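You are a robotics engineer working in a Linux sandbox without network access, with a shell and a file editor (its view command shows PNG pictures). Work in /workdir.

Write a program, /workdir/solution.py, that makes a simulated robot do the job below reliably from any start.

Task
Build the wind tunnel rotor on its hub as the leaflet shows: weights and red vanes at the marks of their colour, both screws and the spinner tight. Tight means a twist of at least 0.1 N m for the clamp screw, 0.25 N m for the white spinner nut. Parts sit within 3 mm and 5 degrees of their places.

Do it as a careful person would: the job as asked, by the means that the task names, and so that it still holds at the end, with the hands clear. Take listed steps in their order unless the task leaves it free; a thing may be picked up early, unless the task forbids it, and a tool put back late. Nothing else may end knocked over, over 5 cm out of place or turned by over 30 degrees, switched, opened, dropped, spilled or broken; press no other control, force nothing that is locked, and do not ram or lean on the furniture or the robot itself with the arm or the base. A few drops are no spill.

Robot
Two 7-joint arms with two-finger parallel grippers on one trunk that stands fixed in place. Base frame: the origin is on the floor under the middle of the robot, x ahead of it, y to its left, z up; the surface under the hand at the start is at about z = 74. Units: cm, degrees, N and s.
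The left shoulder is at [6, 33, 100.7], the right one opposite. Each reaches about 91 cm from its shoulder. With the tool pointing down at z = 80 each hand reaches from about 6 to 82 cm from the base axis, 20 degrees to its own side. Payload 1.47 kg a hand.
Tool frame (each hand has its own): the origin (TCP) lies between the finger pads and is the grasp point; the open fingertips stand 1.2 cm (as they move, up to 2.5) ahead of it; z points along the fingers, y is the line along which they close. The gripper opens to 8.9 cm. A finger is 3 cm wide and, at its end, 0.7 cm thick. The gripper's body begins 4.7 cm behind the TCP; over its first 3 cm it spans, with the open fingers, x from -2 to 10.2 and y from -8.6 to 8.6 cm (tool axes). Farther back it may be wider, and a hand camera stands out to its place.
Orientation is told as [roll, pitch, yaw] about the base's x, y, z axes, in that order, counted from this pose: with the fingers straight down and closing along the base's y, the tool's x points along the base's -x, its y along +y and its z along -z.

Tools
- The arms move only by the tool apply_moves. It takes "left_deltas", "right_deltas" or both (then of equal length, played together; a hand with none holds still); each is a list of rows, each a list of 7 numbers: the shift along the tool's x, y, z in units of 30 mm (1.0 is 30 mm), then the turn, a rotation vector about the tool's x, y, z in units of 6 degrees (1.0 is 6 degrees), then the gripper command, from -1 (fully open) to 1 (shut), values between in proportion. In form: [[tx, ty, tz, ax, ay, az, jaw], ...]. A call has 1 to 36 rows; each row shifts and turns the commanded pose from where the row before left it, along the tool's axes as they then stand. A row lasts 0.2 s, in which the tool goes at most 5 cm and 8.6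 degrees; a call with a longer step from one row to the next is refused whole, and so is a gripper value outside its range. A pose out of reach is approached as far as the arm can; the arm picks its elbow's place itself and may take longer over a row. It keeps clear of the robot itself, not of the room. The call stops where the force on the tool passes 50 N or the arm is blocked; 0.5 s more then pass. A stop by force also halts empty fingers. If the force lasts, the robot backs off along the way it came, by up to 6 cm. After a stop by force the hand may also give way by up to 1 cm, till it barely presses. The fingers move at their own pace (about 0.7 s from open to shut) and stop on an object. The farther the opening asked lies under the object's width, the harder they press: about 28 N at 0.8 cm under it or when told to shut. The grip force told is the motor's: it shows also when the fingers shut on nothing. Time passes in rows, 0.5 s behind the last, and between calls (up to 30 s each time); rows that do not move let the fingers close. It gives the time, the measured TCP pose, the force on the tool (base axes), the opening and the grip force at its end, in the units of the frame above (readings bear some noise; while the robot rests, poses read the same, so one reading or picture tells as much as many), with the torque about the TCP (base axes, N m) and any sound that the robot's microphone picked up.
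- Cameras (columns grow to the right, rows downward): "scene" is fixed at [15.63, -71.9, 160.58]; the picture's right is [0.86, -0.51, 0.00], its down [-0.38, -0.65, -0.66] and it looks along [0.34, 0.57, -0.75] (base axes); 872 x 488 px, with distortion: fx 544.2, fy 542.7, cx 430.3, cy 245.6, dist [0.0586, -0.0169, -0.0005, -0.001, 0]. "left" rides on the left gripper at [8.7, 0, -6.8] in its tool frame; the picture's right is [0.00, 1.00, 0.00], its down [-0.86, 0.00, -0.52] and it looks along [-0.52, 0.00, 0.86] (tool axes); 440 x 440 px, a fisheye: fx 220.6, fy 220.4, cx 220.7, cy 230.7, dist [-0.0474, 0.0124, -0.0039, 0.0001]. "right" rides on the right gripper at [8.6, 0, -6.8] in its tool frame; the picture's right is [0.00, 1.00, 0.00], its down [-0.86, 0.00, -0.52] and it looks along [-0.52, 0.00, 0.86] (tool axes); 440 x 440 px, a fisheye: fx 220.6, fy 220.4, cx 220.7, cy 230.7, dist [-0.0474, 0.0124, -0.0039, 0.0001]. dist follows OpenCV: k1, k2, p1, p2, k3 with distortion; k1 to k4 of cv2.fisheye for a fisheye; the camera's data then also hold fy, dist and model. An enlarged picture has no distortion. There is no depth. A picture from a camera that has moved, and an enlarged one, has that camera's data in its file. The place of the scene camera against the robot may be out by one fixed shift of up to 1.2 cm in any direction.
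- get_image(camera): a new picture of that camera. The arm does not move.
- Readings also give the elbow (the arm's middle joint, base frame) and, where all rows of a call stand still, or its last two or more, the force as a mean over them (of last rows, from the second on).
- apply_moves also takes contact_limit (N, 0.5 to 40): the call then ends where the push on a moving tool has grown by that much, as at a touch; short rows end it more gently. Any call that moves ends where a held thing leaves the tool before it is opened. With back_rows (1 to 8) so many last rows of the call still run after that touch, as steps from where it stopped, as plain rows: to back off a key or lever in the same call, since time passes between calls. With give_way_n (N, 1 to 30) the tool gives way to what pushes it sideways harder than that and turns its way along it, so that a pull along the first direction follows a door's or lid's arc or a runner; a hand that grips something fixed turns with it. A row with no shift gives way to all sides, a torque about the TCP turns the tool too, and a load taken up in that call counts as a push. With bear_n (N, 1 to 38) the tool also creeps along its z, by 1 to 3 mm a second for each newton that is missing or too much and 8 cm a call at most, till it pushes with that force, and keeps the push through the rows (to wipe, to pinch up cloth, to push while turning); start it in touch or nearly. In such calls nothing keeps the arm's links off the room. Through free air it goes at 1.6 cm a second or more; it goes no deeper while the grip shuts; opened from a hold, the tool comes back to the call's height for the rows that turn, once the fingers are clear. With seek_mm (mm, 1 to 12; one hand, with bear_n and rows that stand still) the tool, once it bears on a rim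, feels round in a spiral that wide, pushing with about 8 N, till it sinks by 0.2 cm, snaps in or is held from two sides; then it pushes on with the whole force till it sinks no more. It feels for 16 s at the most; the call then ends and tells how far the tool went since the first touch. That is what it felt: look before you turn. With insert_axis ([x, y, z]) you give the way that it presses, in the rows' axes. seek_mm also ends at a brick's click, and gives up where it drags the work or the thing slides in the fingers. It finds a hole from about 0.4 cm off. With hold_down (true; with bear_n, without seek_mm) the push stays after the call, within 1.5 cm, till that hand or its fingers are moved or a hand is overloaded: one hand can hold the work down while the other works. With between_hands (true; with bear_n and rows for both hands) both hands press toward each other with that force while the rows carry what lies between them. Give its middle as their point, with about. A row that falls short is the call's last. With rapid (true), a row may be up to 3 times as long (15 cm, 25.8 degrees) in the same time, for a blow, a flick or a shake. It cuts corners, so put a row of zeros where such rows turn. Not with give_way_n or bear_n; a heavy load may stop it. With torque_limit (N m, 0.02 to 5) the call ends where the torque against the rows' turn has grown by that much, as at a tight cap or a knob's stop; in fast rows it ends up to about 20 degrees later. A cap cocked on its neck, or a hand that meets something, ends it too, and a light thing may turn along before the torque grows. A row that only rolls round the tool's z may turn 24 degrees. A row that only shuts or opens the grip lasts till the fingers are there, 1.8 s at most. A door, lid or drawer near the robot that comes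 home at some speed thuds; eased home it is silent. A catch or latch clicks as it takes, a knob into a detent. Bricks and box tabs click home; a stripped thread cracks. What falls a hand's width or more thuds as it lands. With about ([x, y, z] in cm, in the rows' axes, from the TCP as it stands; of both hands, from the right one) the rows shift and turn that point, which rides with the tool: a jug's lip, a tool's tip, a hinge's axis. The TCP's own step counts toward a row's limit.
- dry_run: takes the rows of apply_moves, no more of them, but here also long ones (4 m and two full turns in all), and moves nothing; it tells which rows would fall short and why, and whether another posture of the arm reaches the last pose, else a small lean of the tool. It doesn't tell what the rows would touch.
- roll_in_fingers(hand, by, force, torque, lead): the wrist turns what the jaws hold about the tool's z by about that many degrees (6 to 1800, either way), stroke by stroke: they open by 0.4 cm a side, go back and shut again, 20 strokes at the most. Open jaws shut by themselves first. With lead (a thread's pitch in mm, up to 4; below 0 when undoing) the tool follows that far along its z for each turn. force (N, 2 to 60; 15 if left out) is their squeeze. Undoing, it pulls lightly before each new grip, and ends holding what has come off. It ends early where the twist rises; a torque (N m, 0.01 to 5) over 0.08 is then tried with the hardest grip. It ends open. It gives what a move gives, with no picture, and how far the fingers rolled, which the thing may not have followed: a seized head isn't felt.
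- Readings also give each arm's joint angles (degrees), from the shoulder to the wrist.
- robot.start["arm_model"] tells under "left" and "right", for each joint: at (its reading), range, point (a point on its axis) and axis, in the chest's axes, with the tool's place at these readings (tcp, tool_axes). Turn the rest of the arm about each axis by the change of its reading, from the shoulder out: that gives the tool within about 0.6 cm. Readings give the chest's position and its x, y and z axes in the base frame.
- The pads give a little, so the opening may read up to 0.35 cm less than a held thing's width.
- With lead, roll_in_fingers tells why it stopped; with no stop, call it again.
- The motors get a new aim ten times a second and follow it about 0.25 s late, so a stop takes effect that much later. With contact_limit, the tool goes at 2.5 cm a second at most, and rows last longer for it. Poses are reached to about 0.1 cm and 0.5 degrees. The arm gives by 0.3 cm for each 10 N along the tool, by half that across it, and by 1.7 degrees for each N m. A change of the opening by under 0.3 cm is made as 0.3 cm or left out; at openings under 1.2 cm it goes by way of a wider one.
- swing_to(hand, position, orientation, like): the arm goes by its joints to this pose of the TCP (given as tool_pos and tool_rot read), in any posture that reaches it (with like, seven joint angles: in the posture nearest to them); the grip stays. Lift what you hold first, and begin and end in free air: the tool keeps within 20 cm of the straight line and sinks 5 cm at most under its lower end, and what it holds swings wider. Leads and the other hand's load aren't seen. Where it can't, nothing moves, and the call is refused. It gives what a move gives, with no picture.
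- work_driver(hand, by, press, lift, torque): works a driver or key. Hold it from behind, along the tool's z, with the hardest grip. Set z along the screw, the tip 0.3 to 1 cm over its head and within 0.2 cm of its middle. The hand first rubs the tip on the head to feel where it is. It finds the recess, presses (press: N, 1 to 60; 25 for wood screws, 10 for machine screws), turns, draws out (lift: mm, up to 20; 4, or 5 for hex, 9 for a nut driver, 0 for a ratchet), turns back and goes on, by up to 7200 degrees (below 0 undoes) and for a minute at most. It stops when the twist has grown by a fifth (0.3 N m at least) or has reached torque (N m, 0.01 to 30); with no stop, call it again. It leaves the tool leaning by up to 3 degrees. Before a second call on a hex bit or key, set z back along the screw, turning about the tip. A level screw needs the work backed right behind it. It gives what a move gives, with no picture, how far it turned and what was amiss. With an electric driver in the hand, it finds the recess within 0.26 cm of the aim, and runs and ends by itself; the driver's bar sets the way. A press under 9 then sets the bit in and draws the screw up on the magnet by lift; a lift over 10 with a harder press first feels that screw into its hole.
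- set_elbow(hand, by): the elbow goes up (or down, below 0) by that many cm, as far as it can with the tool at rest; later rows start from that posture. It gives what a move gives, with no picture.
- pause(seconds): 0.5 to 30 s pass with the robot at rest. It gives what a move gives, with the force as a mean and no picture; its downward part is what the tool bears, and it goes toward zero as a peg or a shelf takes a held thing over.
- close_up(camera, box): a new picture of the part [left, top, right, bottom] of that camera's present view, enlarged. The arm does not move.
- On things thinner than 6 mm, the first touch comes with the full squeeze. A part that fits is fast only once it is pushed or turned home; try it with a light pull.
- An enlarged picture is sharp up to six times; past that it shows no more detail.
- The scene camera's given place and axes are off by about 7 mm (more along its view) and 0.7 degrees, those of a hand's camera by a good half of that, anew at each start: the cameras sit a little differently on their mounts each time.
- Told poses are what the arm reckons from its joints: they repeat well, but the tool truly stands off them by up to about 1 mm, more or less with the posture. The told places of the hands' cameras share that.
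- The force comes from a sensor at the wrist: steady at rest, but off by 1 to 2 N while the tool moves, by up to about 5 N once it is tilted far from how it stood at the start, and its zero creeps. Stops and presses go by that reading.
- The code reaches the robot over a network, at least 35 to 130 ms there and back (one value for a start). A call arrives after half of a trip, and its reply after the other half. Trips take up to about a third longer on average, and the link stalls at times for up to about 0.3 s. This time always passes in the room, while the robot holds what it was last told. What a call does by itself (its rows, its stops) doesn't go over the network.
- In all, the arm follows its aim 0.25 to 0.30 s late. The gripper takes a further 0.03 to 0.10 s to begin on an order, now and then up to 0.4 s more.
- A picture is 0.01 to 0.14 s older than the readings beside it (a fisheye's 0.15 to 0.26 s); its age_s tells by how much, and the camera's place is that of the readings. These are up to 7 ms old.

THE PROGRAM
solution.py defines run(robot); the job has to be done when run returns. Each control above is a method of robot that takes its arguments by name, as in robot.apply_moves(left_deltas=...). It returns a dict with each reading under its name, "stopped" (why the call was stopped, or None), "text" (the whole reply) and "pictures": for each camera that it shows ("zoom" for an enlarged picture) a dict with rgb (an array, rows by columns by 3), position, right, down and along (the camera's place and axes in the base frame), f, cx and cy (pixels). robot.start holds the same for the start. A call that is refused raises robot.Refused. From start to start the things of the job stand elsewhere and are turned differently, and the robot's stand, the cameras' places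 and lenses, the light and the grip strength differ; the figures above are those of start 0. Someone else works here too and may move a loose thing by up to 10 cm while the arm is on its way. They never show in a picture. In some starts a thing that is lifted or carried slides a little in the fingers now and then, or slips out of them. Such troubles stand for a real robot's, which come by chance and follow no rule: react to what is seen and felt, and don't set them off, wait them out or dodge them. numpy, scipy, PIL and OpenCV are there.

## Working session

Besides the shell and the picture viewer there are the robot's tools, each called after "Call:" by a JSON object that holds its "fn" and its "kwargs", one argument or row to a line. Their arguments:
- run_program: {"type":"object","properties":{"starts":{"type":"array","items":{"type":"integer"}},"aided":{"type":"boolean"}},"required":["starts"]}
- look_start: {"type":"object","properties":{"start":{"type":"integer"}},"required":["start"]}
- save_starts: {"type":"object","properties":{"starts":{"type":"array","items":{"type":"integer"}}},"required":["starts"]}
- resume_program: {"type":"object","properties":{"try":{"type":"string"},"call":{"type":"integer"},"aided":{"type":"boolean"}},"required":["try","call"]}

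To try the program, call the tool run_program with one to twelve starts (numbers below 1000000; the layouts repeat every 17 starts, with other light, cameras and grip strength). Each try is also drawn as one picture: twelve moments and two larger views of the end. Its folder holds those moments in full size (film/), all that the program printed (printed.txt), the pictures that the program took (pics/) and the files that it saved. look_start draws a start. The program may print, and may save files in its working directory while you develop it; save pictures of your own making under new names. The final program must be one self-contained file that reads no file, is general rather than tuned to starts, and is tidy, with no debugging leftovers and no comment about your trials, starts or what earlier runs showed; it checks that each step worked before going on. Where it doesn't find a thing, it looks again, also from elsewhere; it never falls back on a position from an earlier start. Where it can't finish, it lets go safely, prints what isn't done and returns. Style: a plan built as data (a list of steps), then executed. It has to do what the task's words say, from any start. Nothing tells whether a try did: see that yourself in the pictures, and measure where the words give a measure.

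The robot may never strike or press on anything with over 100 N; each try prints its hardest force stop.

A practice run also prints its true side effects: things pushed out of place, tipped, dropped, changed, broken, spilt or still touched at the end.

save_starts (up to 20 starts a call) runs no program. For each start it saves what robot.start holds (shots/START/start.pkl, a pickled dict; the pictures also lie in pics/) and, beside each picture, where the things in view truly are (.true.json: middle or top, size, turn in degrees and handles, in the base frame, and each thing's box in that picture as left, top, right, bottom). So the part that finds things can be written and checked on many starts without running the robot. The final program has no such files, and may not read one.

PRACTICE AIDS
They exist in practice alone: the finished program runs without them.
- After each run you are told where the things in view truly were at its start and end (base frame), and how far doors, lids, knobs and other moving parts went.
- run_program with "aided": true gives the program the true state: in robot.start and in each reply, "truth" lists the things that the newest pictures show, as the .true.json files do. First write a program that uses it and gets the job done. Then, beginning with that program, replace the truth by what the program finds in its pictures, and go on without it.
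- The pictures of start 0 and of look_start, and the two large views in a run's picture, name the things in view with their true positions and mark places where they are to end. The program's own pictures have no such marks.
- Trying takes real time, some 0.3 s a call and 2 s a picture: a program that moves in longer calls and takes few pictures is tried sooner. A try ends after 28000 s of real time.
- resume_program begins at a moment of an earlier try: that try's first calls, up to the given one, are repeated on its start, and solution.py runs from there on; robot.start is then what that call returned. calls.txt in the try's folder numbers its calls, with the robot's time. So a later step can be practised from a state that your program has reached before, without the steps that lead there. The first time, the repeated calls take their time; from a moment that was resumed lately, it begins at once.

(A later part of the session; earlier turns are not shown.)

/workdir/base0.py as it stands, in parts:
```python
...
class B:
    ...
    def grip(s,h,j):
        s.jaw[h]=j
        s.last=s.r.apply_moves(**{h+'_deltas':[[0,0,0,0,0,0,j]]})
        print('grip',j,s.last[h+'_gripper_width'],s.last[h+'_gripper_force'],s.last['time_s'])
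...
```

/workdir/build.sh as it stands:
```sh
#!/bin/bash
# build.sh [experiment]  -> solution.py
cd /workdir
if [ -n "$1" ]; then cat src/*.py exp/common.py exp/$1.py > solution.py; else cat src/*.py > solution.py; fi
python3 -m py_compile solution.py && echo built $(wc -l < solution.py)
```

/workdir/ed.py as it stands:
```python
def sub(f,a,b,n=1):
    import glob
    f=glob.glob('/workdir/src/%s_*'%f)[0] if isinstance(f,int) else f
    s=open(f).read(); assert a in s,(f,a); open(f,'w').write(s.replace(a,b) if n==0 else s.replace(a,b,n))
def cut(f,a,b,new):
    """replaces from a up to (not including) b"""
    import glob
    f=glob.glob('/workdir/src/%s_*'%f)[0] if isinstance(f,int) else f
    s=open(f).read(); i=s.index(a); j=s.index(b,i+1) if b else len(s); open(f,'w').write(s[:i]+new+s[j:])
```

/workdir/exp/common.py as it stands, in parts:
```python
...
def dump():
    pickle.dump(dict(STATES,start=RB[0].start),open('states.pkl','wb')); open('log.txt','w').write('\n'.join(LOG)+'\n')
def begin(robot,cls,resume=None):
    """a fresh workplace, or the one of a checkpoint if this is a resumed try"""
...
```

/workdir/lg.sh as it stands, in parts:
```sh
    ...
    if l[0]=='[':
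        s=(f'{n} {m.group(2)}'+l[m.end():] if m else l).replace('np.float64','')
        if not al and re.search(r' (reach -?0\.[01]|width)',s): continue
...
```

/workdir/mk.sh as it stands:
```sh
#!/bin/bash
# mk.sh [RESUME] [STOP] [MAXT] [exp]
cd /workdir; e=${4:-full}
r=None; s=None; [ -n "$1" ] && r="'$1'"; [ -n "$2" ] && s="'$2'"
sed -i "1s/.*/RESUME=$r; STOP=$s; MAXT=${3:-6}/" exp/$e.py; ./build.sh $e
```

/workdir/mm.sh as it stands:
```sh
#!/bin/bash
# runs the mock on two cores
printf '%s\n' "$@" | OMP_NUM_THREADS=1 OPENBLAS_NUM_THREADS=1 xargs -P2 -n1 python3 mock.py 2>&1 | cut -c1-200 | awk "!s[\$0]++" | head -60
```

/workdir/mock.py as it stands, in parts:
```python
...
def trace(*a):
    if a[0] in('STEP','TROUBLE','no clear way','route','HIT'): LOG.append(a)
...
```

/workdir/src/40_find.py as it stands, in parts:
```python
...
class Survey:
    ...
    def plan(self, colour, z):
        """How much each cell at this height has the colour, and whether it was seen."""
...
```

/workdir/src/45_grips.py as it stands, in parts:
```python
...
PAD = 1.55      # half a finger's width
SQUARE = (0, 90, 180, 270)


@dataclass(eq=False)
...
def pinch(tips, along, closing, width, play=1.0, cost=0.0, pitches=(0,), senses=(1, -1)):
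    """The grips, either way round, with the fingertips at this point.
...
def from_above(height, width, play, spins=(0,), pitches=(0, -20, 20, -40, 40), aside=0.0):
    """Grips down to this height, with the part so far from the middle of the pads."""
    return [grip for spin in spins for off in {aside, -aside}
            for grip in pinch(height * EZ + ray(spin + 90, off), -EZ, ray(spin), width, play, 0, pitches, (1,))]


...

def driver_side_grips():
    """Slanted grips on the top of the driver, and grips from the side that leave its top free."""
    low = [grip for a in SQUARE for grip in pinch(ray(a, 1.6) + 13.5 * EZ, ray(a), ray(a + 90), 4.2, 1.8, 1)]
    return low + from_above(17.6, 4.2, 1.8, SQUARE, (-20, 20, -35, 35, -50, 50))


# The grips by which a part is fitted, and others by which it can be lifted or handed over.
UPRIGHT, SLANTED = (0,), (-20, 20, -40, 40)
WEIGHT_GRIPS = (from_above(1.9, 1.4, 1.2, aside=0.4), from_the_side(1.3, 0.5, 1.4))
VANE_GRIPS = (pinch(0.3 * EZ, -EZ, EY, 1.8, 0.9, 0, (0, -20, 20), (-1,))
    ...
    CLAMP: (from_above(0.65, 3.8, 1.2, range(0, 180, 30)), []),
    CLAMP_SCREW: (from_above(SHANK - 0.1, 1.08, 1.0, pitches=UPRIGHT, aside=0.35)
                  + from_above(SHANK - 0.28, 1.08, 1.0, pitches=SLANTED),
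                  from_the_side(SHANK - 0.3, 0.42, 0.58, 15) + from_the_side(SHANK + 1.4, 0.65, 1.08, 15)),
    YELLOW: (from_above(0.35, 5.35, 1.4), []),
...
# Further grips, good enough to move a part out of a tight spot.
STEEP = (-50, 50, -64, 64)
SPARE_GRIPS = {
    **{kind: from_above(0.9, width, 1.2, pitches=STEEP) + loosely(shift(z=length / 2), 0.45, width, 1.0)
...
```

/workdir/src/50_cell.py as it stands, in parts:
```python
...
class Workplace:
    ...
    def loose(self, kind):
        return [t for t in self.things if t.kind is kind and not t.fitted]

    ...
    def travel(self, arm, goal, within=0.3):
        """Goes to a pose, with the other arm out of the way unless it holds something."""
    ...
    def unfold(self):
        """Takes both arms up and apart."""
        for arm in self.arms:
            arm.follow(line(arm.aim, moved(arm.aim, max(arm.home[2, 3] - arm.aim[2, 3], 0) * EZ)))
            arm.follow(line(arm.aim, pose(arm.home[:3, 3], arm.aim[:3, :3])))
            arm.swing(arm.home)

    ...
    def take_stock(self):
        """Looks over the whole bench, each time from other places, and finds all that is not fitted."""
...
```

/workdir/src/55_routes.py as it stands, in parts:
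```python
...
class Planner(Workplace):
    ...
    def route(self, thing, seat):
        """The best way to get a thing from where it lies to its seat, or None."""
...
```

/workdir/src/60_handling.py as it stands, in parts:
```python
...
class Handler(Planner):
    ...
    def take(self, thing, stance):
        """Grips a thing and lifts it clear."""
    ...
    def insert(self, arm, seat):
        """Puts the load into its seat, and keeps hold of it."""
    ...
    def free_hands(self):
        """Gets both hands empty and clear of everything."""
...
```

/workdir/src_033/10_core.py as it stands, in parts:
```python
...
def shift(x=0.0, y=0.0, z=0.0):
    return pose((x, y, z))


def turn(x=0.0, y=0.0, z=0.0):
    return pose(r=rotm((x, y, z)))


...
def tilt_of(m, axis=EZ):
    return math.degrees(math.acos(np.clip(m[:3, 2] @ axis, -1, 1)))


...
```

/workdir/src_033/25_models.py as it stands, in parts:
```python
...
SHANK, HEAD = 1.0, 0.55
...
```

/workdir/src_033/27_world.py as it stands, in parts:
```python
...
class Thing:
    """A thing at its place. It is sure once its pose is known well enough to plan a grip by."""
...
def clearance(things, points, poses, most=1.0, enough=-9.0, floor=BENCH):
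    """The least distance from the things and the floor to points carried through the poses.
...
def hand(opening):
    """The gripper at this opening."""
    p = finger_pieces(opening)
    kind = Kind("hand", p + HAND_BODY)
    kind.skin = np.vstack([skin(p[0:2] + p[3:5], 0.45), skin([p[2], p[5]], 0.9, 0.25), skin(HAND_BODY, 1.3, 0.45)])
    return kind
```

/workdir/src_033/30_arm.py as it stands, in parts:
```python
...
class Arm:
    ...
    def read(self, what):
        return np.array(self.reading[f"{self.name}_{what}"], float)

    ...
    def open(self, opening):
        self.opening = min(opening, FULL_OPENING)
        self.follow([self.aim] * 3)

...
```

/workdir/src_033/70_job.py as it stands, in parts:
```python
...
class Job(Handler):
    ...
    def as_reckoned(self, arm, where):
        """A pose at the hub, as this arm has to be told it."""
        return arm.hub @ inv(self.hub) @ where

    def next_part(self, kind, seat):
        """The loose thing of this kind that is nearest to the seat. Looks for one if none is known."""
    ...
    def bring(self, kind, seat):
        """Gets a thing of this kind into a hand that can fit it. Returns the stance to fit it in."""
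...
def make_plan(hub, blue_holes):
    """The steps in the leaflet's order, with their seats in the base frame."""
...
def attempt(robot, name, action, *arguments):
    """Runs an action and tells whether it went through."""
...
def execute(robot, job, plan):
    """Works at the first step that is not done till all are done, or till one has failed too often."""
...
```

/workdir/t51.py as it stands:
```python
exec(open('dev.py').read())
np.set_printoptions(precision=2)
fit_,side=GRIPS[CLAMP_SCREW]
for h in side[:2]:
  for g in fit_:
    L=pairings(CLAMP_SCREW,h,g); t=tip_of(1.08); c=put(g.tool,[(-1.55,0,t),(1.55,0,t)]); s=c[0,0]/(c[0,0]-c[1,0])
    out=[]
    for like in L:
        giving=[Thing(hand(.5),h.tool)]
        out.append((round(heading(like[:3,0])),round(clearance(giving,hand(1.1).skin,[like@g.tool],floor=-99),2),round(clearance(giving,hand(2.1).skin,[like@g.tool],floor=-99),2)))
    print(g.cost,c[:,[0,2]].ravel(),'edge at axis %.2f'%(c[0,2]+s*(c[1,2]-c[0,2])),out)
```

```bash
cd /workdir && sed -n 68,94p src/25_models.py; cat > t54.py <<'E'
exec(open('dev.py').read())
np.set_printoptions(precision=2)
hub=shift(50,0,80.6); plan=make_plan(hub,[0,1]); T=[Thing(HUB,hub)]+[Thing(s.kind,s.seat) for s in plan[:15]]; seat=plan[15].seat
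print([s.name for s in plan[14:16]])
for g in GRIPS[CLAMP_SCREW][0]+from_above(SHANK-.1,1.08,1.,pitches=(20,),aside=.35):
    print(g.cost)
    for t in (T[0],T[5],T[6],T[-1]):
        print('  ',t.kind.name[:5],np.array([clearance([t],hand(1.7).skin,[seat@l@g.tool@shift(z=-d) for d in (.15,1.5,3)]) for l in ROUND[::2]]))
E
python3 t54.py
```

```text
# Round parts have their origin in the middle of their foot.
WEIGHT = [lathe((0.6, 0), (0.7, 0.1), (0.7, 2.7), (0.6, 2.8))]
PIN = [lathe((0.45, 0), (0.6, 0.18), (0.6, 4.22), (0.45, 4.4))]
SHANK, HEAD = 1.0, 0.55
SCREW = [lathe((0.22, 0), (0.29, 0.08), (0.29, SHANK)),
         lathe((0.5, SHANK), (0.54, SHANK + 0.05), (0.54, SHANK + HEAD - 0.15), (0.42, SHANK + HEAD))]
DISC_THICKNESS = 0.32
DISC = [lathe((7.8, 0), (7.8, DISC_THICKNESS), sides=64), lathe((1.9, DISC_THICKNESS), (1.9, 2.0), (1.8, 2.1))]
YELLOW_RING = [lathe((2.6, 0), (2.7, 0.1), (2.7, 1.7), (2.6, 1.8))]
GREEN_RING = [lathe((2.6, 0), (2.7, 0.1), (2.7, 1.2), (2.6, 1.3))]
SPINNER = [lathe((2.7, 0), (2.7, 1.6)),
           lathe((2.6, 1.6), (2.3, 3.0), (1.8, 4.1), (1.0, 5.1), (0.15, 5.6))]

TRAY_HEIGHT = 1.5
TRAY = [soft_box(-8.4, 8.4, -4.2, 4.2, 0, TRAY_HEIGHT, 0.05)]
RACK_HEIGHT = 2.6
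RACK = [soft_box(-1.7, 1.7, -16.8, 16.8, 0, RACK_HEIGHT, 0.05), box(1.7, 8.0, -16.8, 16.8, 0, 0.4)]
RACK_SLOTS = [shift(0, 4.2 * (k - 3.5), RACK_HEIGHT) for k in range(8)]
STAND_HEIGHT = 7.0
STAND = [box(-3.4, 3.4, -5.2, 5.2, 0, STAND_HEIGHT)]

# The driver's origin is the tip of its bit.
DRIVER_BODY = soft_box(-2.1, 2.1, -2.1, 2.1, 11.5, 22.1, 0.6)
BIT_TIP = lathe((0.04, 0), (0.28, 0.75), (0.28, 2.0))
DRIVER_SHAPE = [DRIVER_BODY, BIT_TIP, lathe((0.32, 2.0), (0.32, 8.6), sides=12),
                lathe((0.55, 8.6), (1.45, 9.5), (1.45, 11.4), sides=12), box(-3.15, 3.15, -0.4, 0.4, 10.0, 10.8)]
IN_STAND = shift(z=0.5)
['fit clamp disc 1', 'fit screw 1']
0.0
   hub [ 0.86  0.12 -0.61 -0.45  0.04  0.86  0.52 -0.4  -0.59 -0.34  0.74  0.86]
   dowel [1. 1. 1. 1. 1. 1. 1. 1. 1. 1. 1. 1.]
   dowel [1. 1. 1. 1. 1. 1. 1. 1. 1. 1. 1. 1.]
   clamp [ 0.23 -0.26 -0.34 -0.34 -0.7  -0.18 -0.46 -0.54 -0.34 -0.34 -0.12  0.51]
0.0
   hub [ 0.52 -0.4  -0.39 -0.34  0.74  0.86  0.86  0.12 -0.58 -0.45  0.04  0.86]
   dowel [1. 1. 1. 1. 1. 1. 1. 1. 1. 1. 1. 1.]
   dowel [1. 1. 1. 1. 1. 1. 1. 1. 1. 1. 1. 1.]
   clamp [-0.47 -0.54 -0.34 -0.34 -0.12  0.51  0.23 -0.26 -0.34 -0.34 -0.7  -0.18]
2.0
   hub [ 0.55  0.55 -0.33 -0.4  -0.57  0.15 -0.24 -0.71 -0.62  0.42  0.3   0.67]
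   dowel [1. 1. 1. 1. 1. 1. 1. 1. 1. 1. 1. 1.]
   dowel [1. 1. 1. 1. 1. 1. 1. 1. 1. 1. 1. 1.]
   clamp [-0.37 -0.46 -0.26 -0.33 -0.2   0.33  0.07 -0.29 -0.33 -0.12 -0.46 -0.28]
2.0
   hub [-0.24 -0.71 -0.62  0.42  0.3   0.67  0.57  0.55 -0.33 -0.47 -0.57  0.15]
   dowel [1. 1. 1. 1. 1. 1. 1. 1. 1. 1. 1. 1.]
   dowel [1. 1. 1. 1. 1. 1. 1. 1. 1. 1. 1. 1.]
   clamp [ 0.06 -0.29 -0.33 -0.12 -0.46 -0.28 -0.37 -0.46 -0.26 -0.33 -0.2   0.33]
4.0
   hub [ 0.45  0.54  0.6  -0.39 -0.98 -0.42 -0.73 -0.7  -0.1   0.43  0.22  0.65]
   dowel [1. 1. 1. 1. 1. 1. 1. 1. 1. 1. 1. 1.]
   dowel [1. 1. 1. 1. 1. 1. 1. 1. 1. 1. 1. 1.]
   clamp [ 0.04 -0.21 -0.28 -0.28 -0.18  0.24  0.05 -0.23 -0.28 -0.1  -0.04  0.22]
4.0
   hub [-0.73 -0.7  -0.1   0.43  0.22  0.65  0.46  0.54  0.6  -0.49 -0.98 -0.42]
   dowel [1. 1. 1. 1. 1. 1. 1. 1. 1. 1. 1. 1.]
   dowel [1. 1. 1. 1. 1. 1. 1. 1. 1. 1. 1. 1.]
   clamp [ 0.04 -0.23 -0.28 -0.1  -0.12  0.22  0.04 -0.21 -0.28 -0.28 -0.18  0.24]
2.0
   hub [ 0.08 -0.57 -0.58  0.07  0.05  0.51  0.22  0.31 -0.4  -0.36 -0.22  0.35]
   dowel [1. 1. 1. 1. 1. 1. 1. 1. 1. 1. 1. 1.]
   dowel [1. 1. 1. 1. 1. 1. 1. 1. 1. 1. 1. 1.]
   clamp [ 0.41 -0.06 -0.15 -0.12 -0.41 -0.28 -0.36 -0.36 -0.15 -0.15  0.12  0.53]
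2.0
   hub [-0.37 -0.53 -0.36  0.57  0.59  0.89  0.89  0.65 -0.06 -0.51 -0.66 -0.09]
   dowel [1. 1. 1. 1. 1. 1. 1. 1. 1. 1. 1. 1.]
   dowel [1. 1. 1. 1. 1. 1. 1. 1. 1. 1. 1. 1.]
   clamp [-0.16 -0.37 -0.15 -0.12 -0.28  0.06 -0.19 -0.28 -0.06 -0.15 -0.39  0.07]
```

```bash
cd /workdir && python3 - <<'E'
exec(open('/workdir/ed.py').read())
sub(45,'''    CLAMP_SCREW: (from_above(SHANK - 0.1, 1.08, 1.0, pitches=UPRIGHT, aside=0.35)
                  + from_above(SHANK - 0.28, 1.08, 1.0, pitches=SLANTED),
''','''    CLAMP_SCREW: (screw_head_grips(),
''')
sub(45,'''def driver_side_grips():''','''def screw_head_grips():
    """Grips on a screw's head. The slanted ones end parallel to fingers that hold its shank."""
    edge = shift(z=SHANK + 0.03) @ turn(x=15)
    slanted = [grip for y in (0, 0.9) for grip in pinch(put(edge, y * EY), -edge[:3, 2], EX, 1.08, 1.0, 2.0)]
    return from_above(SHANK - 0.1, 1.08, 1.0, pitches=UPRIGHT, aside=0.35) + slanted


def driver_side_grips():''')
sub(45,'''UPRIGHT, SLANTED = (0,), (-20, 20, -40, 40)
''','')
sub(45,'''STEEP = (-50, 50, -64, 64)
''','')
sub(45,'''SQUARE = (0, 90, 180, 270)
''','''SQUARE = (0, 90, 180, 270)
UPRIGHT, SLANTED, STEEP = (0,), (-20, 20, -40, 40), (-50, 50, -64, 64)
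''')
E
cat > t54.py <<'E'
exec(open('dev.py').read())
np.set_printoptions(precision=2)
hub=shift(50,0,80.6); plan=make_plan(hub,[0,1]); T=[Thing(HUB,hub)]+[Thing(s.kind,s.seat) for s in plan[:15]]; seat=plan[15].seat
for g in GRIPS[CLAMP_SCREW][0]:
    print(g.cost)
    for t in (T[0],T[-1]):
      for o in (1.1,1.7):
        print('  ',t.kind.name[:3],o,np.array([clearance([t],hand(o).skin,[seat@turn(z=a)@g.tool@shift(z=-d) for d in (0,1.5,3)]) for a in (135,150,157.5,165,180,315,330,337.5,345,0)]))
E
python3 t54.py; python3 t51.py 2>/dev/null
```

```text
0.0
   hub 1.1 [0.52 0.72 0.72 0.72 0.52 0.72 0.72 0.72 0.72 0.72]
   hub 1.7 [0.52 0.71 0.71 0.71 0.52 0.71 0.71 0.71 0.71 0.71]
   cla 1.1 [-0.46 -0.23 -0.1  -0.23 -0.46  0.24  0.4   0.4   0.4   0.24]
   cla 1.7 [-0.46 -0.18  0.01 -0.18 -0.46  0.23  0.39  0.39  0.39  0.23]
0.0
   hub 1.1 [0.72 0.72 0.72 0.72 0.72 0.52 0.72 0.72 0.72 0.52]
   hub 1.7 [0.71 0.71 0.71 0.71 0.71 0.52 0.71 0.71 0.71 0.52]
   cla 1.1 [ 0.24  0.4   0.4   0.4   0.24 -0.46 -0.23 -0.1  -0.23 -0.46]
   cla 1.7 [ 0.23  0.39  0.39  0.39  0.23 -0.47 -0.18  0.01 -0.18 -0.47]
2.0
   hub 1.1 [ 0.58  0.58  0.58  0.58  0.58 -0.28 -0.09  0.14 -0.09 -0.28]
   hub 1.7 [ 0.69  0.71  0.68  0.69  0.71 -0.27  0.08  0.29  0.08 -0.27]
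   cla 1.1 [-0.06  0.13  0.13  0.13 -0.06 -0.35 -0.2  -0.09 -0.2  -0.35]
   cla 1.7 [-0.06  0.12  0.12  0.12 -0.06 -0.37 -0.17  0.02 -0.17 -0.37]
2.0
   hub 1.1 [ 0.58  0.58  0.58  0.58  0.58 -0.28 -0.09  0.14 -0.09 -0.28]
   hub 1.7 [ 0.64  0.64  0.64  0.64  0.64 -0.27  0.08  0.29  0.08 -0.27]
   cla 1.1 [-0.06  0.13  0.13  0.13 -0.06 -0.35 -0.2  -0.09 -0.2  -0.35]
   cla 1.7 [-0.07  0.12  0.12  0.12 -0.07 -0.37 -0.17  0.02 -0.17 -0.37]
2.0
   hub 1.1 [0.2  0.43 0.58 0.43 0.2  0.4  0.52 0.52 0.52 0.4 ]
   hub 1.7 [0.2  0.49 0.67 0.49 0.2  0.41 0.52 0.52 0.52 0.41]
   cla 1.1 [-0.68 -0.62 -0.54 -0.62 -0.68  0.36  0.36  0.36  0.36  0.36]
   cla 1.7 [-0.67 -0.62 -0.4  -0.62 -0.67  0.35  0.35  0.35  0.35  0.35]
2.0
   hub 1.1 [0.2  0.43 0.58 0.43 0.2  0.4  0.52 0.52 0.52 0.4 ]
   hub 1.7 [0.19 0.49 0.67 0.49 0.19 0.41 0.52 0.52 0.52 0.41]
   cla 1.1 [-0.68 -0.62 -0.54 -0.62 -0.68  0.36  0.36  0.36  0.36  0.36]
   cla 1.7 [-0.67 -0.62 -0.4  -0.62 -0.67  0.35  0.35  0.35  0.35  0.35]
0.0 [0.  0.9 0.  0.9] edge at axis nan []
0.0 [-0.   0.9 -0.   0.9] edge at axis nan []
2.0 [0.   0.63 0.   1.43] edge at axis nan [(90, 0.32, 0.31)]
2.0 [0.   1.43 0.   0.63] edge at axis nan [(90, 0.32, 0.31)]
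2.0 [0.   0.86 0.   1.66] edge at axis nan [(90, 0.32, 0.31)]
2.0 [0.   1.66 0.   0.86] edge at axis nan [(90, 0.32, 0.31)]
0.0 [0.  0.9 0.  0.9] edge at axis nan []
0.0 [-0.   0.9 -0.   0.9] edge at axis nan []
2.0 [0.   0.63 0.   1.43] edge at axis nan []
2.0 [0.   1.43 0.   0.63] edge at axis nan [(90, 0.32, 0.31)]
2.0 [0.   0.86 0.   1.66] edge at axis nan []
2.0 [0.   1.66 0.   0.86] edge at axis nan [(90, 0.32, 0.31)]
```

```bash
cd /workdir && timeout 560 ./mm.sh 2 3 5 6 7 8 14 16
```

```text
3 ok 51s calls 396 rows 4456 swings 15 aside 2 forearm 5.0 high [ 6. 13.]
2 ok 53s calls 389 rows 4474 swings 15 aside 1 forearm 5.0 high [ 7. 12.]
5 ok 46s calls 376 rows 4387 swings 14 aside 1 forearm 2.0 high [ 6. 13.]
6 ok 51s calls 383 rows 4446 swings 17 aside 0 forearm 0.4 high [ 7. 13.] 
    black vane 6: no clear way -0.11 x1 
    black vane 6: the right forearm has no room on the way to the black vane x1
7 ok 62s calls 436 rows 5058 swings 25 aside 3 forearm 3.1 high [ 6. 13.] 
8 ok 55s calls 408 rows 4722 swings 15 aside 2 forearm 2.9 high [ 6. 13.]
16 ok 57s calls 421 rows 4773 swings 17 aside 2 forearm 5.0 high [ 7. 14.]
14 ok 59s calls 410 rows 4792 swings 18 aside 2 forearm 5.0 high [ 6. 11.]
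```

```bash
cd /workdir && cat > exp/ho.py <<'E'
RESUME=None; STOP=None; MAXT=14
def run(robot):
    w=begin(robot,Job,RESUME); W.append(w)
    try:
        w.unfold(); w.take_stock()
        plan=make_plan(w.hub,w.blue_holes); execute(robot,w,[plan[4],plan[5],plan[14]])
        keep=[t for t in w.loose(CLAMP_SCREW) if tilt_of(t.where)<10]
        for t in keep: t.fitted=True
        def cycle(i):
            seat=plan[15+i%2].seat
            if i in (2,5):
                t=w.next_part(CLAMP_SCREW,seat); route=w.route(t,seat); w.take(t,route[0][0]); g=route[0][1]; a=g.arm
                w.travel(a,g.where@a.grip.tool)
                if i==2: a.grip=replace(a.grip,tool=a.grip.tool@shift(z=1.5)@turn(y=50)@shift(z=-1.5))
                else: t.sure=False
            else:
                _,arm,_,where=w.bring(CLAMP_SCREW,seat)
                w.insert(arm,w.as_reckoned(arm,where)); print('in',end=' ')
            w.free_hands()
        for i in range(9):
            trace('STEP','cycle %d'%i)
            if not attempt(robot,'cycle',cycle,i): attempt(robot,'free',w.free_hands)
    except Exception as e:
        print('stop' if isinstance(e,KeyError) and e.args==('stop',) else traceback.format_exc()[-900:])
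    finally:
        dump(); pickle.dump(SHOTS,open('shots.pkl','wb')); print('real',int(time.time()-T0),'cpu',int(time.process_time()))
E
./mk.sh "" "" 8 ho
```

```text
built 2578
```

Call:
{"fn": "run_program", "kwargs": {
  "starts": [56,59,67,41,3,50],
  "aided": true
}}

```text
start 56: the program ran to its end; ended at 1374 s after 646 calls; force stops 0; side effects: none; picture: runs/036_start56/film.png
truly, at the start (base frame, cm): brass balance weight middle [43.3, 22.0, 75.4], turned -14.0 degrees; brass balance weight middle [52.8, 15.1, 76.0], turned -60.0 degrees; blue balance weight middle [50.7, 18.7, 76.0], turned -60.0 degrees; blue balance weight middle [48.2, -1.3, 75.4], turned -54.0 degrees; steel dowel pin middle [52.2, 24.5, 76.8], turned -60.0 degrees; steel dowel pin middle [54.3, 20.9, 76.8], turned -60.0 degrees; black rotor vane middle [58.6, -39.7, 76.6], turned -90.0 degrees; black rotor vane middle [71.2, -39.5, 76.6], turned -90.0 degrees; red gauge vane middle [50.2, -39.7, 76.6], turned -90.0 degrees; black rotor vane middle [62.8, -39.6, 76.6], turned -90.0 degrees; black rotor vane middle [79.1, -37.4, 74.9], turned 87.0 degrees; black rotor vane middle [54.4, -39.7, 76.6], turned -90.0 degrees; red gauge vane middle [71.9, -27.6, 75.1], turned -163.0 degrees; black rotor vane middle [44.9, -44.5, 75.2], turned -91.0 degrees; rotor clamp disc middle [72.5, 5.5, 75.0], turned 77.0 degrees; yellow power ring middle [75.5, 21.6, 74.9], turned 35.0 degrees
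truly, at the end (base frame, cm): brass balance weight middle [43.3, 22.0, 75.4], turned -14.0 degrees; brass balance weight middle [52.8, 15.1, 76.0], turned -60.0 degrees; blue balance weight middle [50.7, 18.7, 76.0], turned -60.0 degrees; blue balance weight middle [48.2, -1.3, 75.4], turned -54.0 degrees; steel dowel pin middle [56.8, -12.9, 81.2], turned 8.0 degrees; steel dowel pin middle [64.0, -12.8, 81.2], turned -22.0 degrees; black rotor vane middle [58.6, -39.7, 76.6], turned -90.0 degrees; black rotor vane middle [71.2, -39.5, 76.6], turned -90.0 degrees; red gauge vane middle [50.2, -39.7, 76.6], turned -90.0 degrees; black rotor vane middle [62.8, -39.6, 76.6], turned -90.0 degrees; black rotor vane middle [79.1, -37.4, 74.9], turned 87.0 degrees; black rotor vane middle [54.4, -39.7, 76.6], turned -90.0 degrees; red gauge vane middle [71.9, -27.6, 75.1], turned -163.0 degrees; black rotor vane middle [44.9, -44.5, 75.2], turned -91.0 degrees; rotor clamp disc middle [60.4, -12.9, 83.0], turned 91.0 degrees; yellow power ring middle [75.5, 21.6, 74.9], turned 35.0 degrees
in in in cycle: the screw slipped out of the right hand
cycle: the screw does not come free
cycle: the fingers closed to 0.0 cm, which is not the screw's width
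in in real 1238 cpu 120

start 59: the program ran to its end; ended at 2225 s after 1283 calls; force stops 0; side effects: none; picture: runs/036_start59/film.png
truly, at the start (base frame, cm): brass balance weight middle [44.1, 11.2, 75.4], turned -48.0 degrees; brass balance weight middle [55.9, -2.2, 76.0], turned -76.0 degrees; blue balance weight middle [38.5, -4.0, 75.4], turned 50.0 degrees; blue balance weight middle [40.9, -24.4, 75.4], turned 118.0 degrees; steel dowel pin middle [58.0, 6.9, 76.8], turned -76.0 degrees; steel dowel pin middle [59.0, 2.9, 76.8], turned -76.0 degrees; black rotor vane middle [43.9, -55.1, 76.6], turned -107.0 degrees; black rotor vane middle [56.0, -58.7, 76.6], turned -107.0 degrees; red gauge vane middle [35.2, -37.9, 75.1], turned 122.0 degrees; black rotor vane middle [47.9, -56.3, 76.6], turned -107.0 degrees; black rotor vane middle [60.4, -62.0, 76.3], turned 78.0 degrees; black rotor vane middle [39.9, -53.9, 76.6], turned -107.0 degrees; red gauge vane middle [53.2, -41.8, 75.1], turned 140.0 degrees; black rotor vane middle [31.8, -51.5, 76.6], turned -107.0 degrees; rotor clamp disc middle [82.4, 19.4, 75.0], turned -152.0 degrees; yellow power ring middle [59.4, -15.7, 74.9], turned 85.0 degrees
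truly, at the end (base frame, cm): brass balance weight middle [44.1, 11.2, 75.4], turned -48.0 degrees; brass balance weight middle [55.9, -2.2, 76.0], turned -76.0 degrees; blue balance weight middle [38.5, -4.0, 75.4], turned 50.0 degrees; blue balance weight middle [40.9, -24.4, 75.4], turned 118.0 degrees; steel dowel pin middle [49.0, -26.3, 81.2], turned 158.0 degrees; steel dowel pin middle [56.0, -27.9, 81.2], turned -109.0 degrees; black rotor vane middle [43.9, -55.1, 76.6], turned -107.0 degrees; black rotor vane middle [56.0, -58.7, 76.6], turned -107.0 degrees; red gauge vane middle [35.2, -37.9, 75.1], turned 122.0 degrees; black rotor vane middle [47.9, -56.3, 76.6], turned -107.0 degrees; black rotor vane middle [60.4, -62.0, 76.3], turned 78.0 degrees; black rotor vane middle [39.9, -53.9, 76.6], turned -107.0 degrees; red gauge vane middle [53.2, -41.8, 75.1], turned 140.0 degrees; black rotor vane middle [31.8, -51.5, 76.6], turned -107.0 degrees; rotor clamp disc middle [52.6, -27.1, 83.0], turned -104.0 degrees; yellow power ring middle [59.4, -15.7, 74.9], turned 85.0 degrees
fit clamp disc 1: the right arm met something on its way
fit clamp disc 1: no clamp disc is to be seen
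fit clamp disc 1: no clamp disc is to be seen
fit clamp disc 1: no clamp disc is to be seen
fit clamp disc 1: no clamp disc is to be seen
fit clamp disc 1: no clamp disc is to be seen
fit clamp disc 1: no clamp disc is to be seen
fit clamp disc 1: no clamp disc is to be seen
fit clamp disc 1: no clamp disc is to be seen
stop
real 1911 cpu 397

start 67: the program ran to its end; ended at 838 s after 422 calls; force stops 0; side effects: none; picture: runs/036_start67/film.png
truly, at the start (base frame, cm): brass balance weight middle [29.9, 32.9, 75.4], turned 117.0 degrees; brass balance weight middle [30.9, 22.5, 75.4], turned 152.0 degrees; blue balance weight middle [29.9, 27.3, 75.4], turned -134.0 degrees; blue balance weight middle [37.4, 8.4, 75.4], turned -46.0 degrees; steel dowel pin middle [40.5, 31.6, 76.8], turned -90.0 degrees; steel dowel pin middle [40.5, 27.4, 76.8], turned -90.0 degrees; black rotor vane middle [50.0, -30.1, 76.6], turned -84.0 degrees; black rotor vane middle [69.7, -31.2, 75.2], turned 2.0 degrees; red gauge vane middle [41.7, -31.1, 76.6], turned -84.0 degrees; black rotor vane middle [54.2, -29.7, 76.6], turned -84.0 degrees; black rotor vane middle [67.9, -12.3, 75.1], turned 16.0 degrees; black rotor vane middle [39.8, -12.9, 75.1], turned 164.0 degrees; red gauge vane middle [58.4, -29.2, 76.6], turned -84.0 degrees; black rotor vane middle [42.2, -19.1, 75.1], turned -16.0 degrees; rotor clamp disc middle [57.8, 19.7, 75.0], turned 139.0 degrees; yellow power ring middle [41.9, 48.1, 74.9], turned -148.0 degrees
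truly, at the end (base frame, cm): brass balance weight middle [29.9, 32.9, 75.4], turned 117.0 degrees; brass balance weight middle [30.9, 22.5, 75.4], turned 152.0 degrees; blue balance weight middle [29.9, 27.3, 75.4], turned -134.0 degrees; blue balance weight middle [37.4, 8.4, 75.4], turned -46.0 degrees; steel dowel pin middle [47.1, -2.2, 81.3], turned -20.0 degrees; steel dowel pin middle [54.3, -1.7, 81.2], turned -109.0 degrees; black rotor vane middle [50.0, -30.1, 76.6], turned -84.0 degrees; black rotor vane middle [69.7, -31.2, 75.2], turned 2.0 degrees; red gauge vane middle [41.7, -31.1, 76.6], turned -84.0 degrees; black rotor vane middle [54.2, -29.7, 76.6], turned -84.0 degrees; black rotor vane middle [67.9, -12.3, 75.1], turned 16.0 degrees; black rotor vane middle [39.8, -12.9, 75.1], turned 164.0 degrees; red gauge vane middle [58.4, -29.2, 76.6], turned -84.0 degrees; black rotor vane middle [42.2, -19.1, 75.1], turned -16.0 degrees; rotor clamp disc middle [50.7, -1.9, 83.0], turned -87.0 degrees; yellow power ring middle [41.9, 48.1, 74.9], turned -148.0 degrees
in in in in cycle: the screw slipped out of the left hand
Traceback (most recent call last):
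  File "solution.py", line 2574, in run
    if not attempt(robot,'cycle',cycle,i): attempt(robot,'free',w.free_hands)
           ~~~~~~~^^^^^^^^^^^^^^^^^^^^^^^
  File "solution.py", line 2452, in attempt
    action(*arguments)
    ~~~~~~^^^^^^^^^^^^
  File "solution.py", line 2564, in cycle
    t=w.next_part(CLAMP_SCREW,seat); route=w.route(t,seat); w.take(t,route[0][0]); g=route[0][1]; a=g.arm
                                                                     ~~~~~^^^
TypeError: 'NoneType' object is not subscriptable

real 782 cpu 64

start 41: the program ran to its end; ended at 947 s after 473 calls; force stops 0; side effects: none; picture: runs/036_start41/film.png
truly, at the start (base frame, cm): brass balance weight middle [33.0, 17.3, 75.4], turned -167.0 degrees; brass balance weight middle [29.8, 20.3, 75.4], turned 83.0 degrees; blue balance weight middle [33.8, 25.7, 75.4], turned -77.0 degrees; blue balance weight middle [32.3, 5.7, 75.4], turned -16.0 degrees; steel dowel pin middle [33.7, 22.3, 76.2], turned -159.0 degrees; steel dowel pin middle [44.7, 27.8, 76.8], turned -72.0 degrees; black rotor vane middle [58.6, -33.8, 76.6], turned -85.0 degrees; black rotor vane middle [71.5, -11.9, 75.1], turned -11.0 degrees; red gauge vane middle [38.4, -23.7, 75.1], turned 160.0 degrees; black rotor vane middle [62.8, -33.5, 76.6], turned -85.0 degrees; black rotor vane middle [80.2, -37.2, 75.1], turned -87.0 degrees; black rotor vane middle [54.4, -34.2, 76.6], turned -85.0 degrees; red gauge vane middle [67.0, -33.1, 76.6], turned -85.0 degrees; black rotor vane middle [44.6, -39.6, 75.2], turned -79.0 degrees; rotor clamp disc middle [61.1, 12.9, 75.0], turned -170.0 degrees; yellow power ring middle [65.3, 27.4, 74.9], turned -9.0 degrees
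truly, at the end (base frame, cm): brass balance weight middle [33.0, 17.3, 75.4], turned -167.0 degrees; brass balance weight middle [29.8, 20.3, 75.4], turned 83.0 degrees; blue balance weight middle [33.8, 25.7, 75.4], turned -77.0 degrees; blue balance weight middle [32.3, 5.7, 75.4], turned -16.0 degrees; steel dowel pin middle [52.7, -5.8, 81.2], turned 179.0 degrees; steel dowel pin middle [45.5, -6.9, 81.2], turned 2.0 degrees; black rotor vane middle [58.6, -33.8, 76.6], turned -85.0 degrees; black rotor vane middle [71.5, -11.9, 75.1], turned -11.0 degrees; red gauge vane middle [38.4, -23.7, 75.1], turned 160.0 degrees; black rotor vane middle [62.8, -33.5, 76.6], turned -85.0 degrees; black rotor vane middle [80.2, -37.2, 75.1], turned -87.0 degrees; black rotor vane middle [54.4, -34.2, 76.6], turned -85.0 degrees; red gauge vane middle [67.0, -33.1, 76.6], turned -85.0 degrees; black rotor vane middle [44.6, -39.6, 75.2], turned -79.0 degrees; rotor clamp disc middle [49.1, -6.3, 83.0], turned -81.0 degrees; yellow power ring middle [65.3, 27.4, 74.9], turned -9.0 degrees
cycle: there is no way to bring the screw to its place
cycle: there is no way to bring the screw to its place
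Traceback (most recent call last):
  File "solution.py", line 2574, in run
    if not attempt(robot,'cycle',cycle,i): attempt(robot,'free',w.free_hands)
           ~~~~~~~^^^^^^^^^^^^^^^^^^^^^^^
  File "solution.py", line 2452, in attempt
    action(*arguments)
    ~~~~~~^^^^^^^^^^^^
  File "solution.py", line 2564, in cycle
    t=w.next_part(CLAMP_SCREW,seat); route=w.route(t,seat); w.take(t,route[0][0]); g=route[0][1]; a=g.arm
                                                                     ~~~~~^^^
TypeError: 'NoneType' object is not subscriptable

real 878 cpu 95

start 3: the program ran to its end; ended at 862 s after 432 calls; force stops 0; side effects: none; picture: runs/036_start3/film.png
truly, at the start (base frame, cm): brass balance weight middle [27.9, 15.4, 75.4], turned -176.0 degrees; brass balance weight middle [31.5, 1.4, 75.4], turned -83.0 degrees; blue balance weight middle [32.6, 14.8, 76.0], turned -81.0 degrees; blue balance weight middle [36.9, -3.2, 75.4], turned 45.0 degrees; steel dowel pin middle [40.8, 24.7, 76.2], turned -157.0 degrees; steel dowel pin middle [36.8, 15.5, 76.8], turned -81.0 degrees; black rotor vane middle [52.2, -40.5, 76.6], turned -80.0 degrees; black rotor vane middle [65.4, -13.2, 75.1], turned 53.0 degrees; red gauge vane middle [38.5, -20.6, 75.1], turned 50.0 degrees; black rotor vane middle [56.3, -39.8, 76.6], turned -80.0 degrees; black rotor vane middle [68.7, -37.6, 76.6], turned -80.0 degrees; black rotor vane middle [48.0, -41.2, 76.6], turned -80.0 degrees; red gauge vane middle [60.5, -39.0, 76.6], turned -80.0 degrees; black rotor vane middle [38.1, -45.4, 74.8], turned -69.0 degrees; rotor clamp disc middle [54.4, 5.8, 75.0], turned 19.0 degrees; yellow power ring middle [47.6, 35.2, 74.9],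 turned -4.0 degrees
truly, at the end (base frame, cm): brass balance weight middle [27.9, 15.4, 75.4], turned -176.0 degrees; brass balance weight middle [31.5, 1.4, 75.4], turned -83.0 degrees; blue balance weight middle [32.6, 14.8, 76.0], turned -81.0 degrees; blue balance weight middle [36.9, -3.2, 75.4], turned 45.0 degrees; steel dowel pin middle [47.4, -16.3, 81.3], turned 163.0 degrees; steel dowel pin middle [54.5, -15.4, 81.3], turned 16.0 degrees; black rotor vane middle [52.2, -40.5, 76.6], turned -80.0 degrees; black rotor vane middle [65.4, -13.2, 75.1], turned 53.0 degrees; red gauge vane middle [38.5, -20.6, 75.1], turned 50.0 degrees; black rotor vane middle [56.3, -39.8, 76.6], turned -80.0 degrees; black rotor vane middle [68.7, -37.6, 76.6], turned -80.0 degrees; black rotor vane middle [48.0, -41.2, 76.6], turned -80.0 degrees; red gauge vane middle [60.5, -39.0, 76.6], turned -80.0 degrees; black rotor vane middle [38.1, -45.4, 74.8], turned -69.0 degrees; rotor clamp disc middle [50.9, -15.8, 83.0], turned 98.0 degrees; yellow power ring middle [47.6, 35.2, 74.9], turned -4.0 degrees
fit dowel pin 2: the fingers closed to 0.0 cm, which is not the dowel pin's width
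in in cycle: the fingers closed to 0.4 cm, which is not the screw's width
in Traceback (most recent call last):
  File "solution.py", line 2574, in run
    if not attempt(robot,'cycle',cycle,i): attempt(robot,'free',w.free_hands)
           ~~~~~~~^^^^^^^^^^^^^^^^^^^^^^^
  File "solution.py", line 2452, in attempt
    action(*arguments)
    ~~~~~~^^^^^^^^^^^^
  File "solution.py", line 2564, in cycle
    t=w.next_part(CLAMP_SCREW,seat); route=w.route(t,seat); w.take(t,route[0][0]); g=route[0][1]; a=g.arm
                                                                     ~~~~~^^^
TypeError: 'NoneType' object is not subscriptable

real 784 cpu 73

start 50: the program ran to its end; ended at 664 s after 348 calls; force stops 0; side effects: none; picture: runs/036_start50/film.png
truly, at the start (base frame, cm): brass balance weight middle [29.9, 32.9, 75.4], turned 117.0 degrees; brass balance weight middle [30.9, 22.5, 75.4], turned 152.0 degrees; blue balance weight middle [29.9, 27.3, 75.4], turned -134.0 degrees; blue balance weight middle [37.4, 8.4, 75.4], turned -46.0 degrees; steel dowel pin middle [40.5, 31.6, 76.8], turned -90.0 degrees; steel dowel pin middle [40.5, 27.4, 76.8], turned -90.0 degrees; black rotor vane middle [50.0, -30.1, 76.6], turned -84.0 degrees; black rotor vane middle [69.7, -31.2, 75.2], turned 2.0 degrees; red gauge vane middle [41.7, -31.1, 76.6], turned -84.0 degrees; black rotor vane middle [54.2, -29.6, 76.6], turned -84.0 degrees; black rotor vane middle [67.9, -12.3, 75.1], turned 16.0 degrees; black rotor vane middle [39.8, -12.9, 75.1], turned 164.0 degrees; red gauge vane middle [58.4, -29.2, 76.6], turned -84.0 degrees; black rotor vane middle [42.2, -19.1, 75.1], turned -16.0 degrees; rotor clamp disc middle [57.8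, 19.7, 75.0], turned 139.0 degrees; yellow power ring middle [41.9, 48.1, 74.9], turned -148.0 degrees
truly, at the end (base frame, cm): brass balance weight middle [29.9, 32.9, 75.4], turned 117.0 degrees; brass balance weight middle [30.9, 22.5, 75.4], turned 152.0 degrees; blue balance weight middle [29.9, 27.3, 75.4], turned -134.0 degrees; blue balance weight middle [37.4, 8.4, 75.4], turned -46.0 degrees; steel dowel pin middle [47.0, -2.1, 81.3], turned -20.0 degrees; black rotor vane middle [50.0, -30.1, 76.6], turned -84.0 degrees; black rotor vane middle [69.7, -31.2, 75.2], turned 2.0 degrees; red gauge vane middle [41.7, -31.1, 76.6], turned -84.0 degrees; black rotor vane middle [54.2, -29.6, 76.6], turned -84.0 degrees; black rotor vane middle [67.9, -12.3, 75.1], turned 16.0 degrees; black rotor vane middle [39.8, -12.9, 75.1], turned 164.0 degrees; red gauge vane middle [58.4, -29.2, 76.6], turned -84.0 degrees; black rotor vane middle [42.2, -19.1, 75.1], turned -16.0 degrees; rotor clamp disc middle [50.7, -1.9, 83.0], turned -87.0 degrees; yellow power ring middle [41.9, 48.1, 74.9], turned -148.0 degrees; green radio ring middle [33.4, 40.5, 74.7], turned -22.0 degrees
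in in Traceback (most recent call last):
  File "solution.py", line 2574, in run
    if not attempt(robot,'cycle',cycle,i): attempt(robot,'free',w.free_hands)
           ~~~~~~~^^^^^^^^^^^^^^^^^^^^^^^
  File "solution.py", line 2452, in attempt
    action(*arguments)
    ~~~~~~^^^^^^^^^^^^
  File "solution.py", line 2564, in cycle
    t=w.next_part(CLAMP_SCREW,seat); route=w.route(t,seat); w.take(t,route[0][0]); g=route[0][1]; a=g.arm
                                                                     ~~~~~^^^
TypeError: 'NoneType' object is not subscriptable

real 641 cpu 54
```

```bash
cd /workdir && cat lg.sh; for r in 56 67; do echo == $r; grep -v "^   #" runs/036_start$r/log.txt | sed -n '/cycle 0/,$p' | grep -v "sight\|examined" | sed 's/np.float64//g; s/  */ /g; s/ [0-9]*s r[0-9]*//' | cut -c1-110; done
```

```text
#!/bin/bash
# lg.sh RUN from to [all]
python3 - "$@" <<'PY'
import sys,re
run,a,b=sys.argv[1],int(sys.argv[2]),int(sys.argv[3]); al=len(sys.argv)>4
for l in open(f'/workdir/runs/{run}/log.txt'):
    m=re.match(r'\[(\d+) \d+s r\d+ (p\d+)\]|   #(\d+)',l)
    n=int(m.group(1) or m.group(3)) if m else n
    if not a<=n<=b: continue
    if l[0]=='[':
        s=(f'{n} {m.group(2)}'+l[m.end():] if m else l).replace('np.float64','')
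        if not al and re.search(r' (reach -?0\.[01]|width)',s): continue
        print(re.sub(' +',' ',s.strip())[:200])
    elif al: l=re.sub(r'stopped in row (\d+) \(\w+ hand\): the force on the tool changed.*?as the tool got.*?(\||$)',r'touch@\1 ',l); print(re.sub(' +',' ',re.sub(r'(left|right) joints allow.*?\]|q\[.*?\]|T\[.*?\]|apply |[{}\',]','',l.rstrip()) if sys.argv[4]=='a' else l.rstrip())[:260])
PY
== 56
[288 p61] STEP cycle 0
[298 p64] route screw [48.14 6.44 74.46] [('left', 0.58, 0.6), ('right', 1.08, 3.9)]
[301 p65] reach 0.08 [ 0.03 -0.05 -0.08]
[303 p66] width 0.48 0.58
[308 p68] handover [-0.19 0.02 0.02] [ 0.39 0.68 -0.06] 0.89
[309 p68] reach -0.03 [ 0.07 -0. 0.03]
[310 p68] width 1.03 1.08
[315 p69] load [ 0.04 -0. 0.07] 0.00 1.00
[317 p69] insert screw 0.08 [ 0.1 -0.2 -0.2] [ 0.01 -0. ]
[322 p69] STEP cycle 1
[331 p72] route screw [ 50.02 -21.58 74.46] [('right', 1.08, (1.0))]
[334 p73] reach -0.05 [-0.08 -0.03 0.05]
[336 p74] width 1.08 1.08
[353 p77] route screw [44.28 -0.04 74.46] [('right', 1.08, 0.7)]
[358 p78] reach 0.02 [-0.05 -0.02 -0.02]
[360 p79] width 1.08 1.08
[376 p82] route screw [44.1 0.06 74.46] [('right', 0.58, 0.3), ('left', 1.08, 3.9)]
[381 p83] reach -0.08 [-0.01 -0.04 0.08]
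[383 p84] width 0.48 0.58
[389 p86] handover [-0.14 0.09 0.09] [0.16 0.67 0.03] 0.90
[390 p86] reach 0.01 [-0.04 0.03 -0.01]
[391 p86] width 1.03 1.08
[397 p87] load [ 0. -0.06 0.02] 0.00 0.94
[400 p87] insert screw 0.04 [-2.4 0.7 -1.5] [-0.03 -0.05]
[405 p87] STEP cycle 2
[419 p91] reach -0.09 [-0.06 -0.07 0.09]
[421 p92] width 0.48 0.58
[428 p92] STEP cycle 3
[437 p95] route screw [ 50.75 -20.6 74.46] [('left', 0.58, 1.7), ('right', 1.08, 4.0)]
[441 p96] reach 0.12 [ 0.01 0.02 -0.12]
[443 p97] width 0.48 0.58
[449 p99] handover [-0.01 0.06 -0.02] [-0.06 -0.04 -0.05] 0.78
[450 p99] reach -0.01 [ 0.01 -0.07 0.01]
[451 p99] width 1.08 1.08
[456 p100] load [-0.07 0. -0.09] 0.00 1.00
[458 p100] insert screw 0.07 [ 0.5 0.1 -0.1] [0.06 0.41]
[459 p100] TROUBLE cycle the screw slipped out of the right hand
[460 p100] STEP cycle 4
[469 p103] route screw [ 60.41 -16.12 82.82] [('right', 1.3, 6.0)]
[472 p104] reach 0.00 [ 0.04 0.02 -0. ]
[474 p105] width 1.03 1.30
[477 p105] TROUBLE cycle the screw does not come free
[477 p105] STEP cycle 5
[489 p109] reach -0.07 [ 0.03 -0.01 0.07]
[491 p110] width 1.08 1.08
[498 p110] STEP cycle 6
[507 p113] route screw [ 47.64 -29.42 74.46] [('right', 0.58, 0.4), ('left', 1.08, 4.6)]
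[510 p114] reach -0.07 [0.02 0.05 0.07]
[512 p115] width 0.00 0.58
[512 p115] TROUBLE cycle the fingers closed to 0.0 cm, which is not the screw's width
[513 p115] STEP cycle 7
[540 p124] route screw [ 47.58 -28.78 74.91] [('left', 1.08, (1.0))]
[545 p125] reach 0.00 [ 0.05 0.01 -0. ]
[547 p126] width 1.08 1.08
[563 p129] route screw [42.99 5.42 74.46] [('left', 0.58, 0.5), ('right', 1.08, 4.7)]
[566 p130] reach 0.09 [-0.05 -0.05 -0.09]
[568 p131] width 0.48 0.58
[573 p133] handover [-0.09 -0.08 -0.08] [-0.63 0.49 -0.05] 0.93
[574 p133] reach 0.04 [ 0.06 0.02 -0.04]
[575 p133] width 1.08 1.08
[580 p134] load [-0.01 -0. -0. ] 0.00 0.92
[582 p134] insert screw 0.06 [0.6 0.1 0. ] [0.01 0.04]
[587 p134] STEP cycle 8
[596 p137] route screw [ 48.84 -20.01 74.46] [('left', 1.3, 3.5)]
[600 p138] reach 0.12 [-0.01 -0.09 -0.12]
[602 p139] width 1.13 1.30
[616 p142] route screw [42.96 5.99 74.46] [('right', 0.58, 2.1), ('left', 1.08, 4.9)]
[621 p143] reach -0.08 [-0.04 0.03 0.08]
[623 p144] width 0.48 0.58
[628 p146] handover [-0.14 0.11 -0.03] [-0.22 -0.07 -0.02] 0.90
[629 p146] reach 0.04 [-0.07 -0.05 -0.04]
[630 p146] width 1.03 1.08
[636 p147] load [-0.03 -0.06 0.01] 0.00 0.94
[641 p147] insert screw 0.13 [ 0.2 -0.1 -0.4] [0.04 0.02]
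== 67
[248 p59] STEP cycle 0
[259 p62] route screw [31.03 8.12 74.46] [('left', 0.58, (0.4)), ('right', 1.08, 3.9)]
[263 p63] reach -0.00 [-0.01 0.04 0. ]
[265 p64] width 0.48 0.58
[270 p66] handover [0.12 0.02 0.02] [-0.38 -0.44 0.05] 0.96
[271 p66] reach 0.07 [ 0.03 -0.02 -0.07]
[272 p66] width 1.04 1.08
[277 p67] load [0.02 0.05 0.02] 0.00 0.89
[279 p67] insert screw -0.00 [ 2. 4.6 -1.8] [-0.04 0.1 ]
[284 p67] STEP cycle 1
[293 p70] route screw [ 52.62 -20.01 74.46] [('left', 0.58, 0.5), ('right', 1.08, 4.0)]
[298 p71] reach 0.01 [-0.04 0.04 -0.01]
[300 p72] width 0.48 0.58
[305 p74] handover [ 0.17 -0.08 0.03] [0.16 0.27 0.01] 0.95
[306 p74] reach 0.03 [-0.06 0.01 -0.03]
[307 p74] width 1.04 1.08
[312 p75] load [-0.04 0.02 0.04] 0.00 1.00
[315 p75] insert screw 0.01 [ 0.1 -0.1 -0.8] [-0.02 0.02]
[320 p75] STEP cycle 2
[332 p79] reach -0.08 [ 0.02 -0.01 0.08]
[334 p80] width 0.48 0.58
[341 p80] STEP cycle 3
[354 p84] route screw [ 53.46 -19.51 74.46] [('right', 0.58, 0.7), ('left', 1.08, 3.9)]
[357 p85] reach -0.09 [-0.09 0.04 0.09]
[359 p86] width 0.48 0.58
[364 p88] handover [ 0.04 -0.01 -0.01] [-0.19 -0.45 0.05] 0.96
[365 p88] reach -0.03 [-0.03 -0.06 0.03]
[366 p88] width 1.08 1.08
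[371 p89] load [-0.03 -0.01 -0.03] 0.00 1.00
[373 p89] insert screw -0.02 [ 0.5 -0.2 -0.3] [-0.04 -0.08]
[378 p89] STEP cycle 4
[387 p92] route screw [50.69 19.7 74.46] [('right', 0.58, 0.5), ('left', 1.08, 4.0)]
[392 p93] reach -0.14 [-0. -0.04 0.14]
[394 p94] width 0.48 0.58
[399 p96] handover [-0.01 -0.29 0.08] [0.07 0.27 0.04] 0.82
[400 p96] reach 0.01 [ 0. -0.06 -0.01]
[401 p96] width 1.04 1.08
 refused swing_to it found no way there; nothing moved
[406 p97] load [ 0. -0. 0.02] 0.00 0.96
[408 p97] insert screw 0.06 [-1.9 -0.1 0.2] [-0.07 -0.04]
[409 p97] TROUBLE cycle the screw slipped out of the left hand
[410 p97] STEP cycle 5
```

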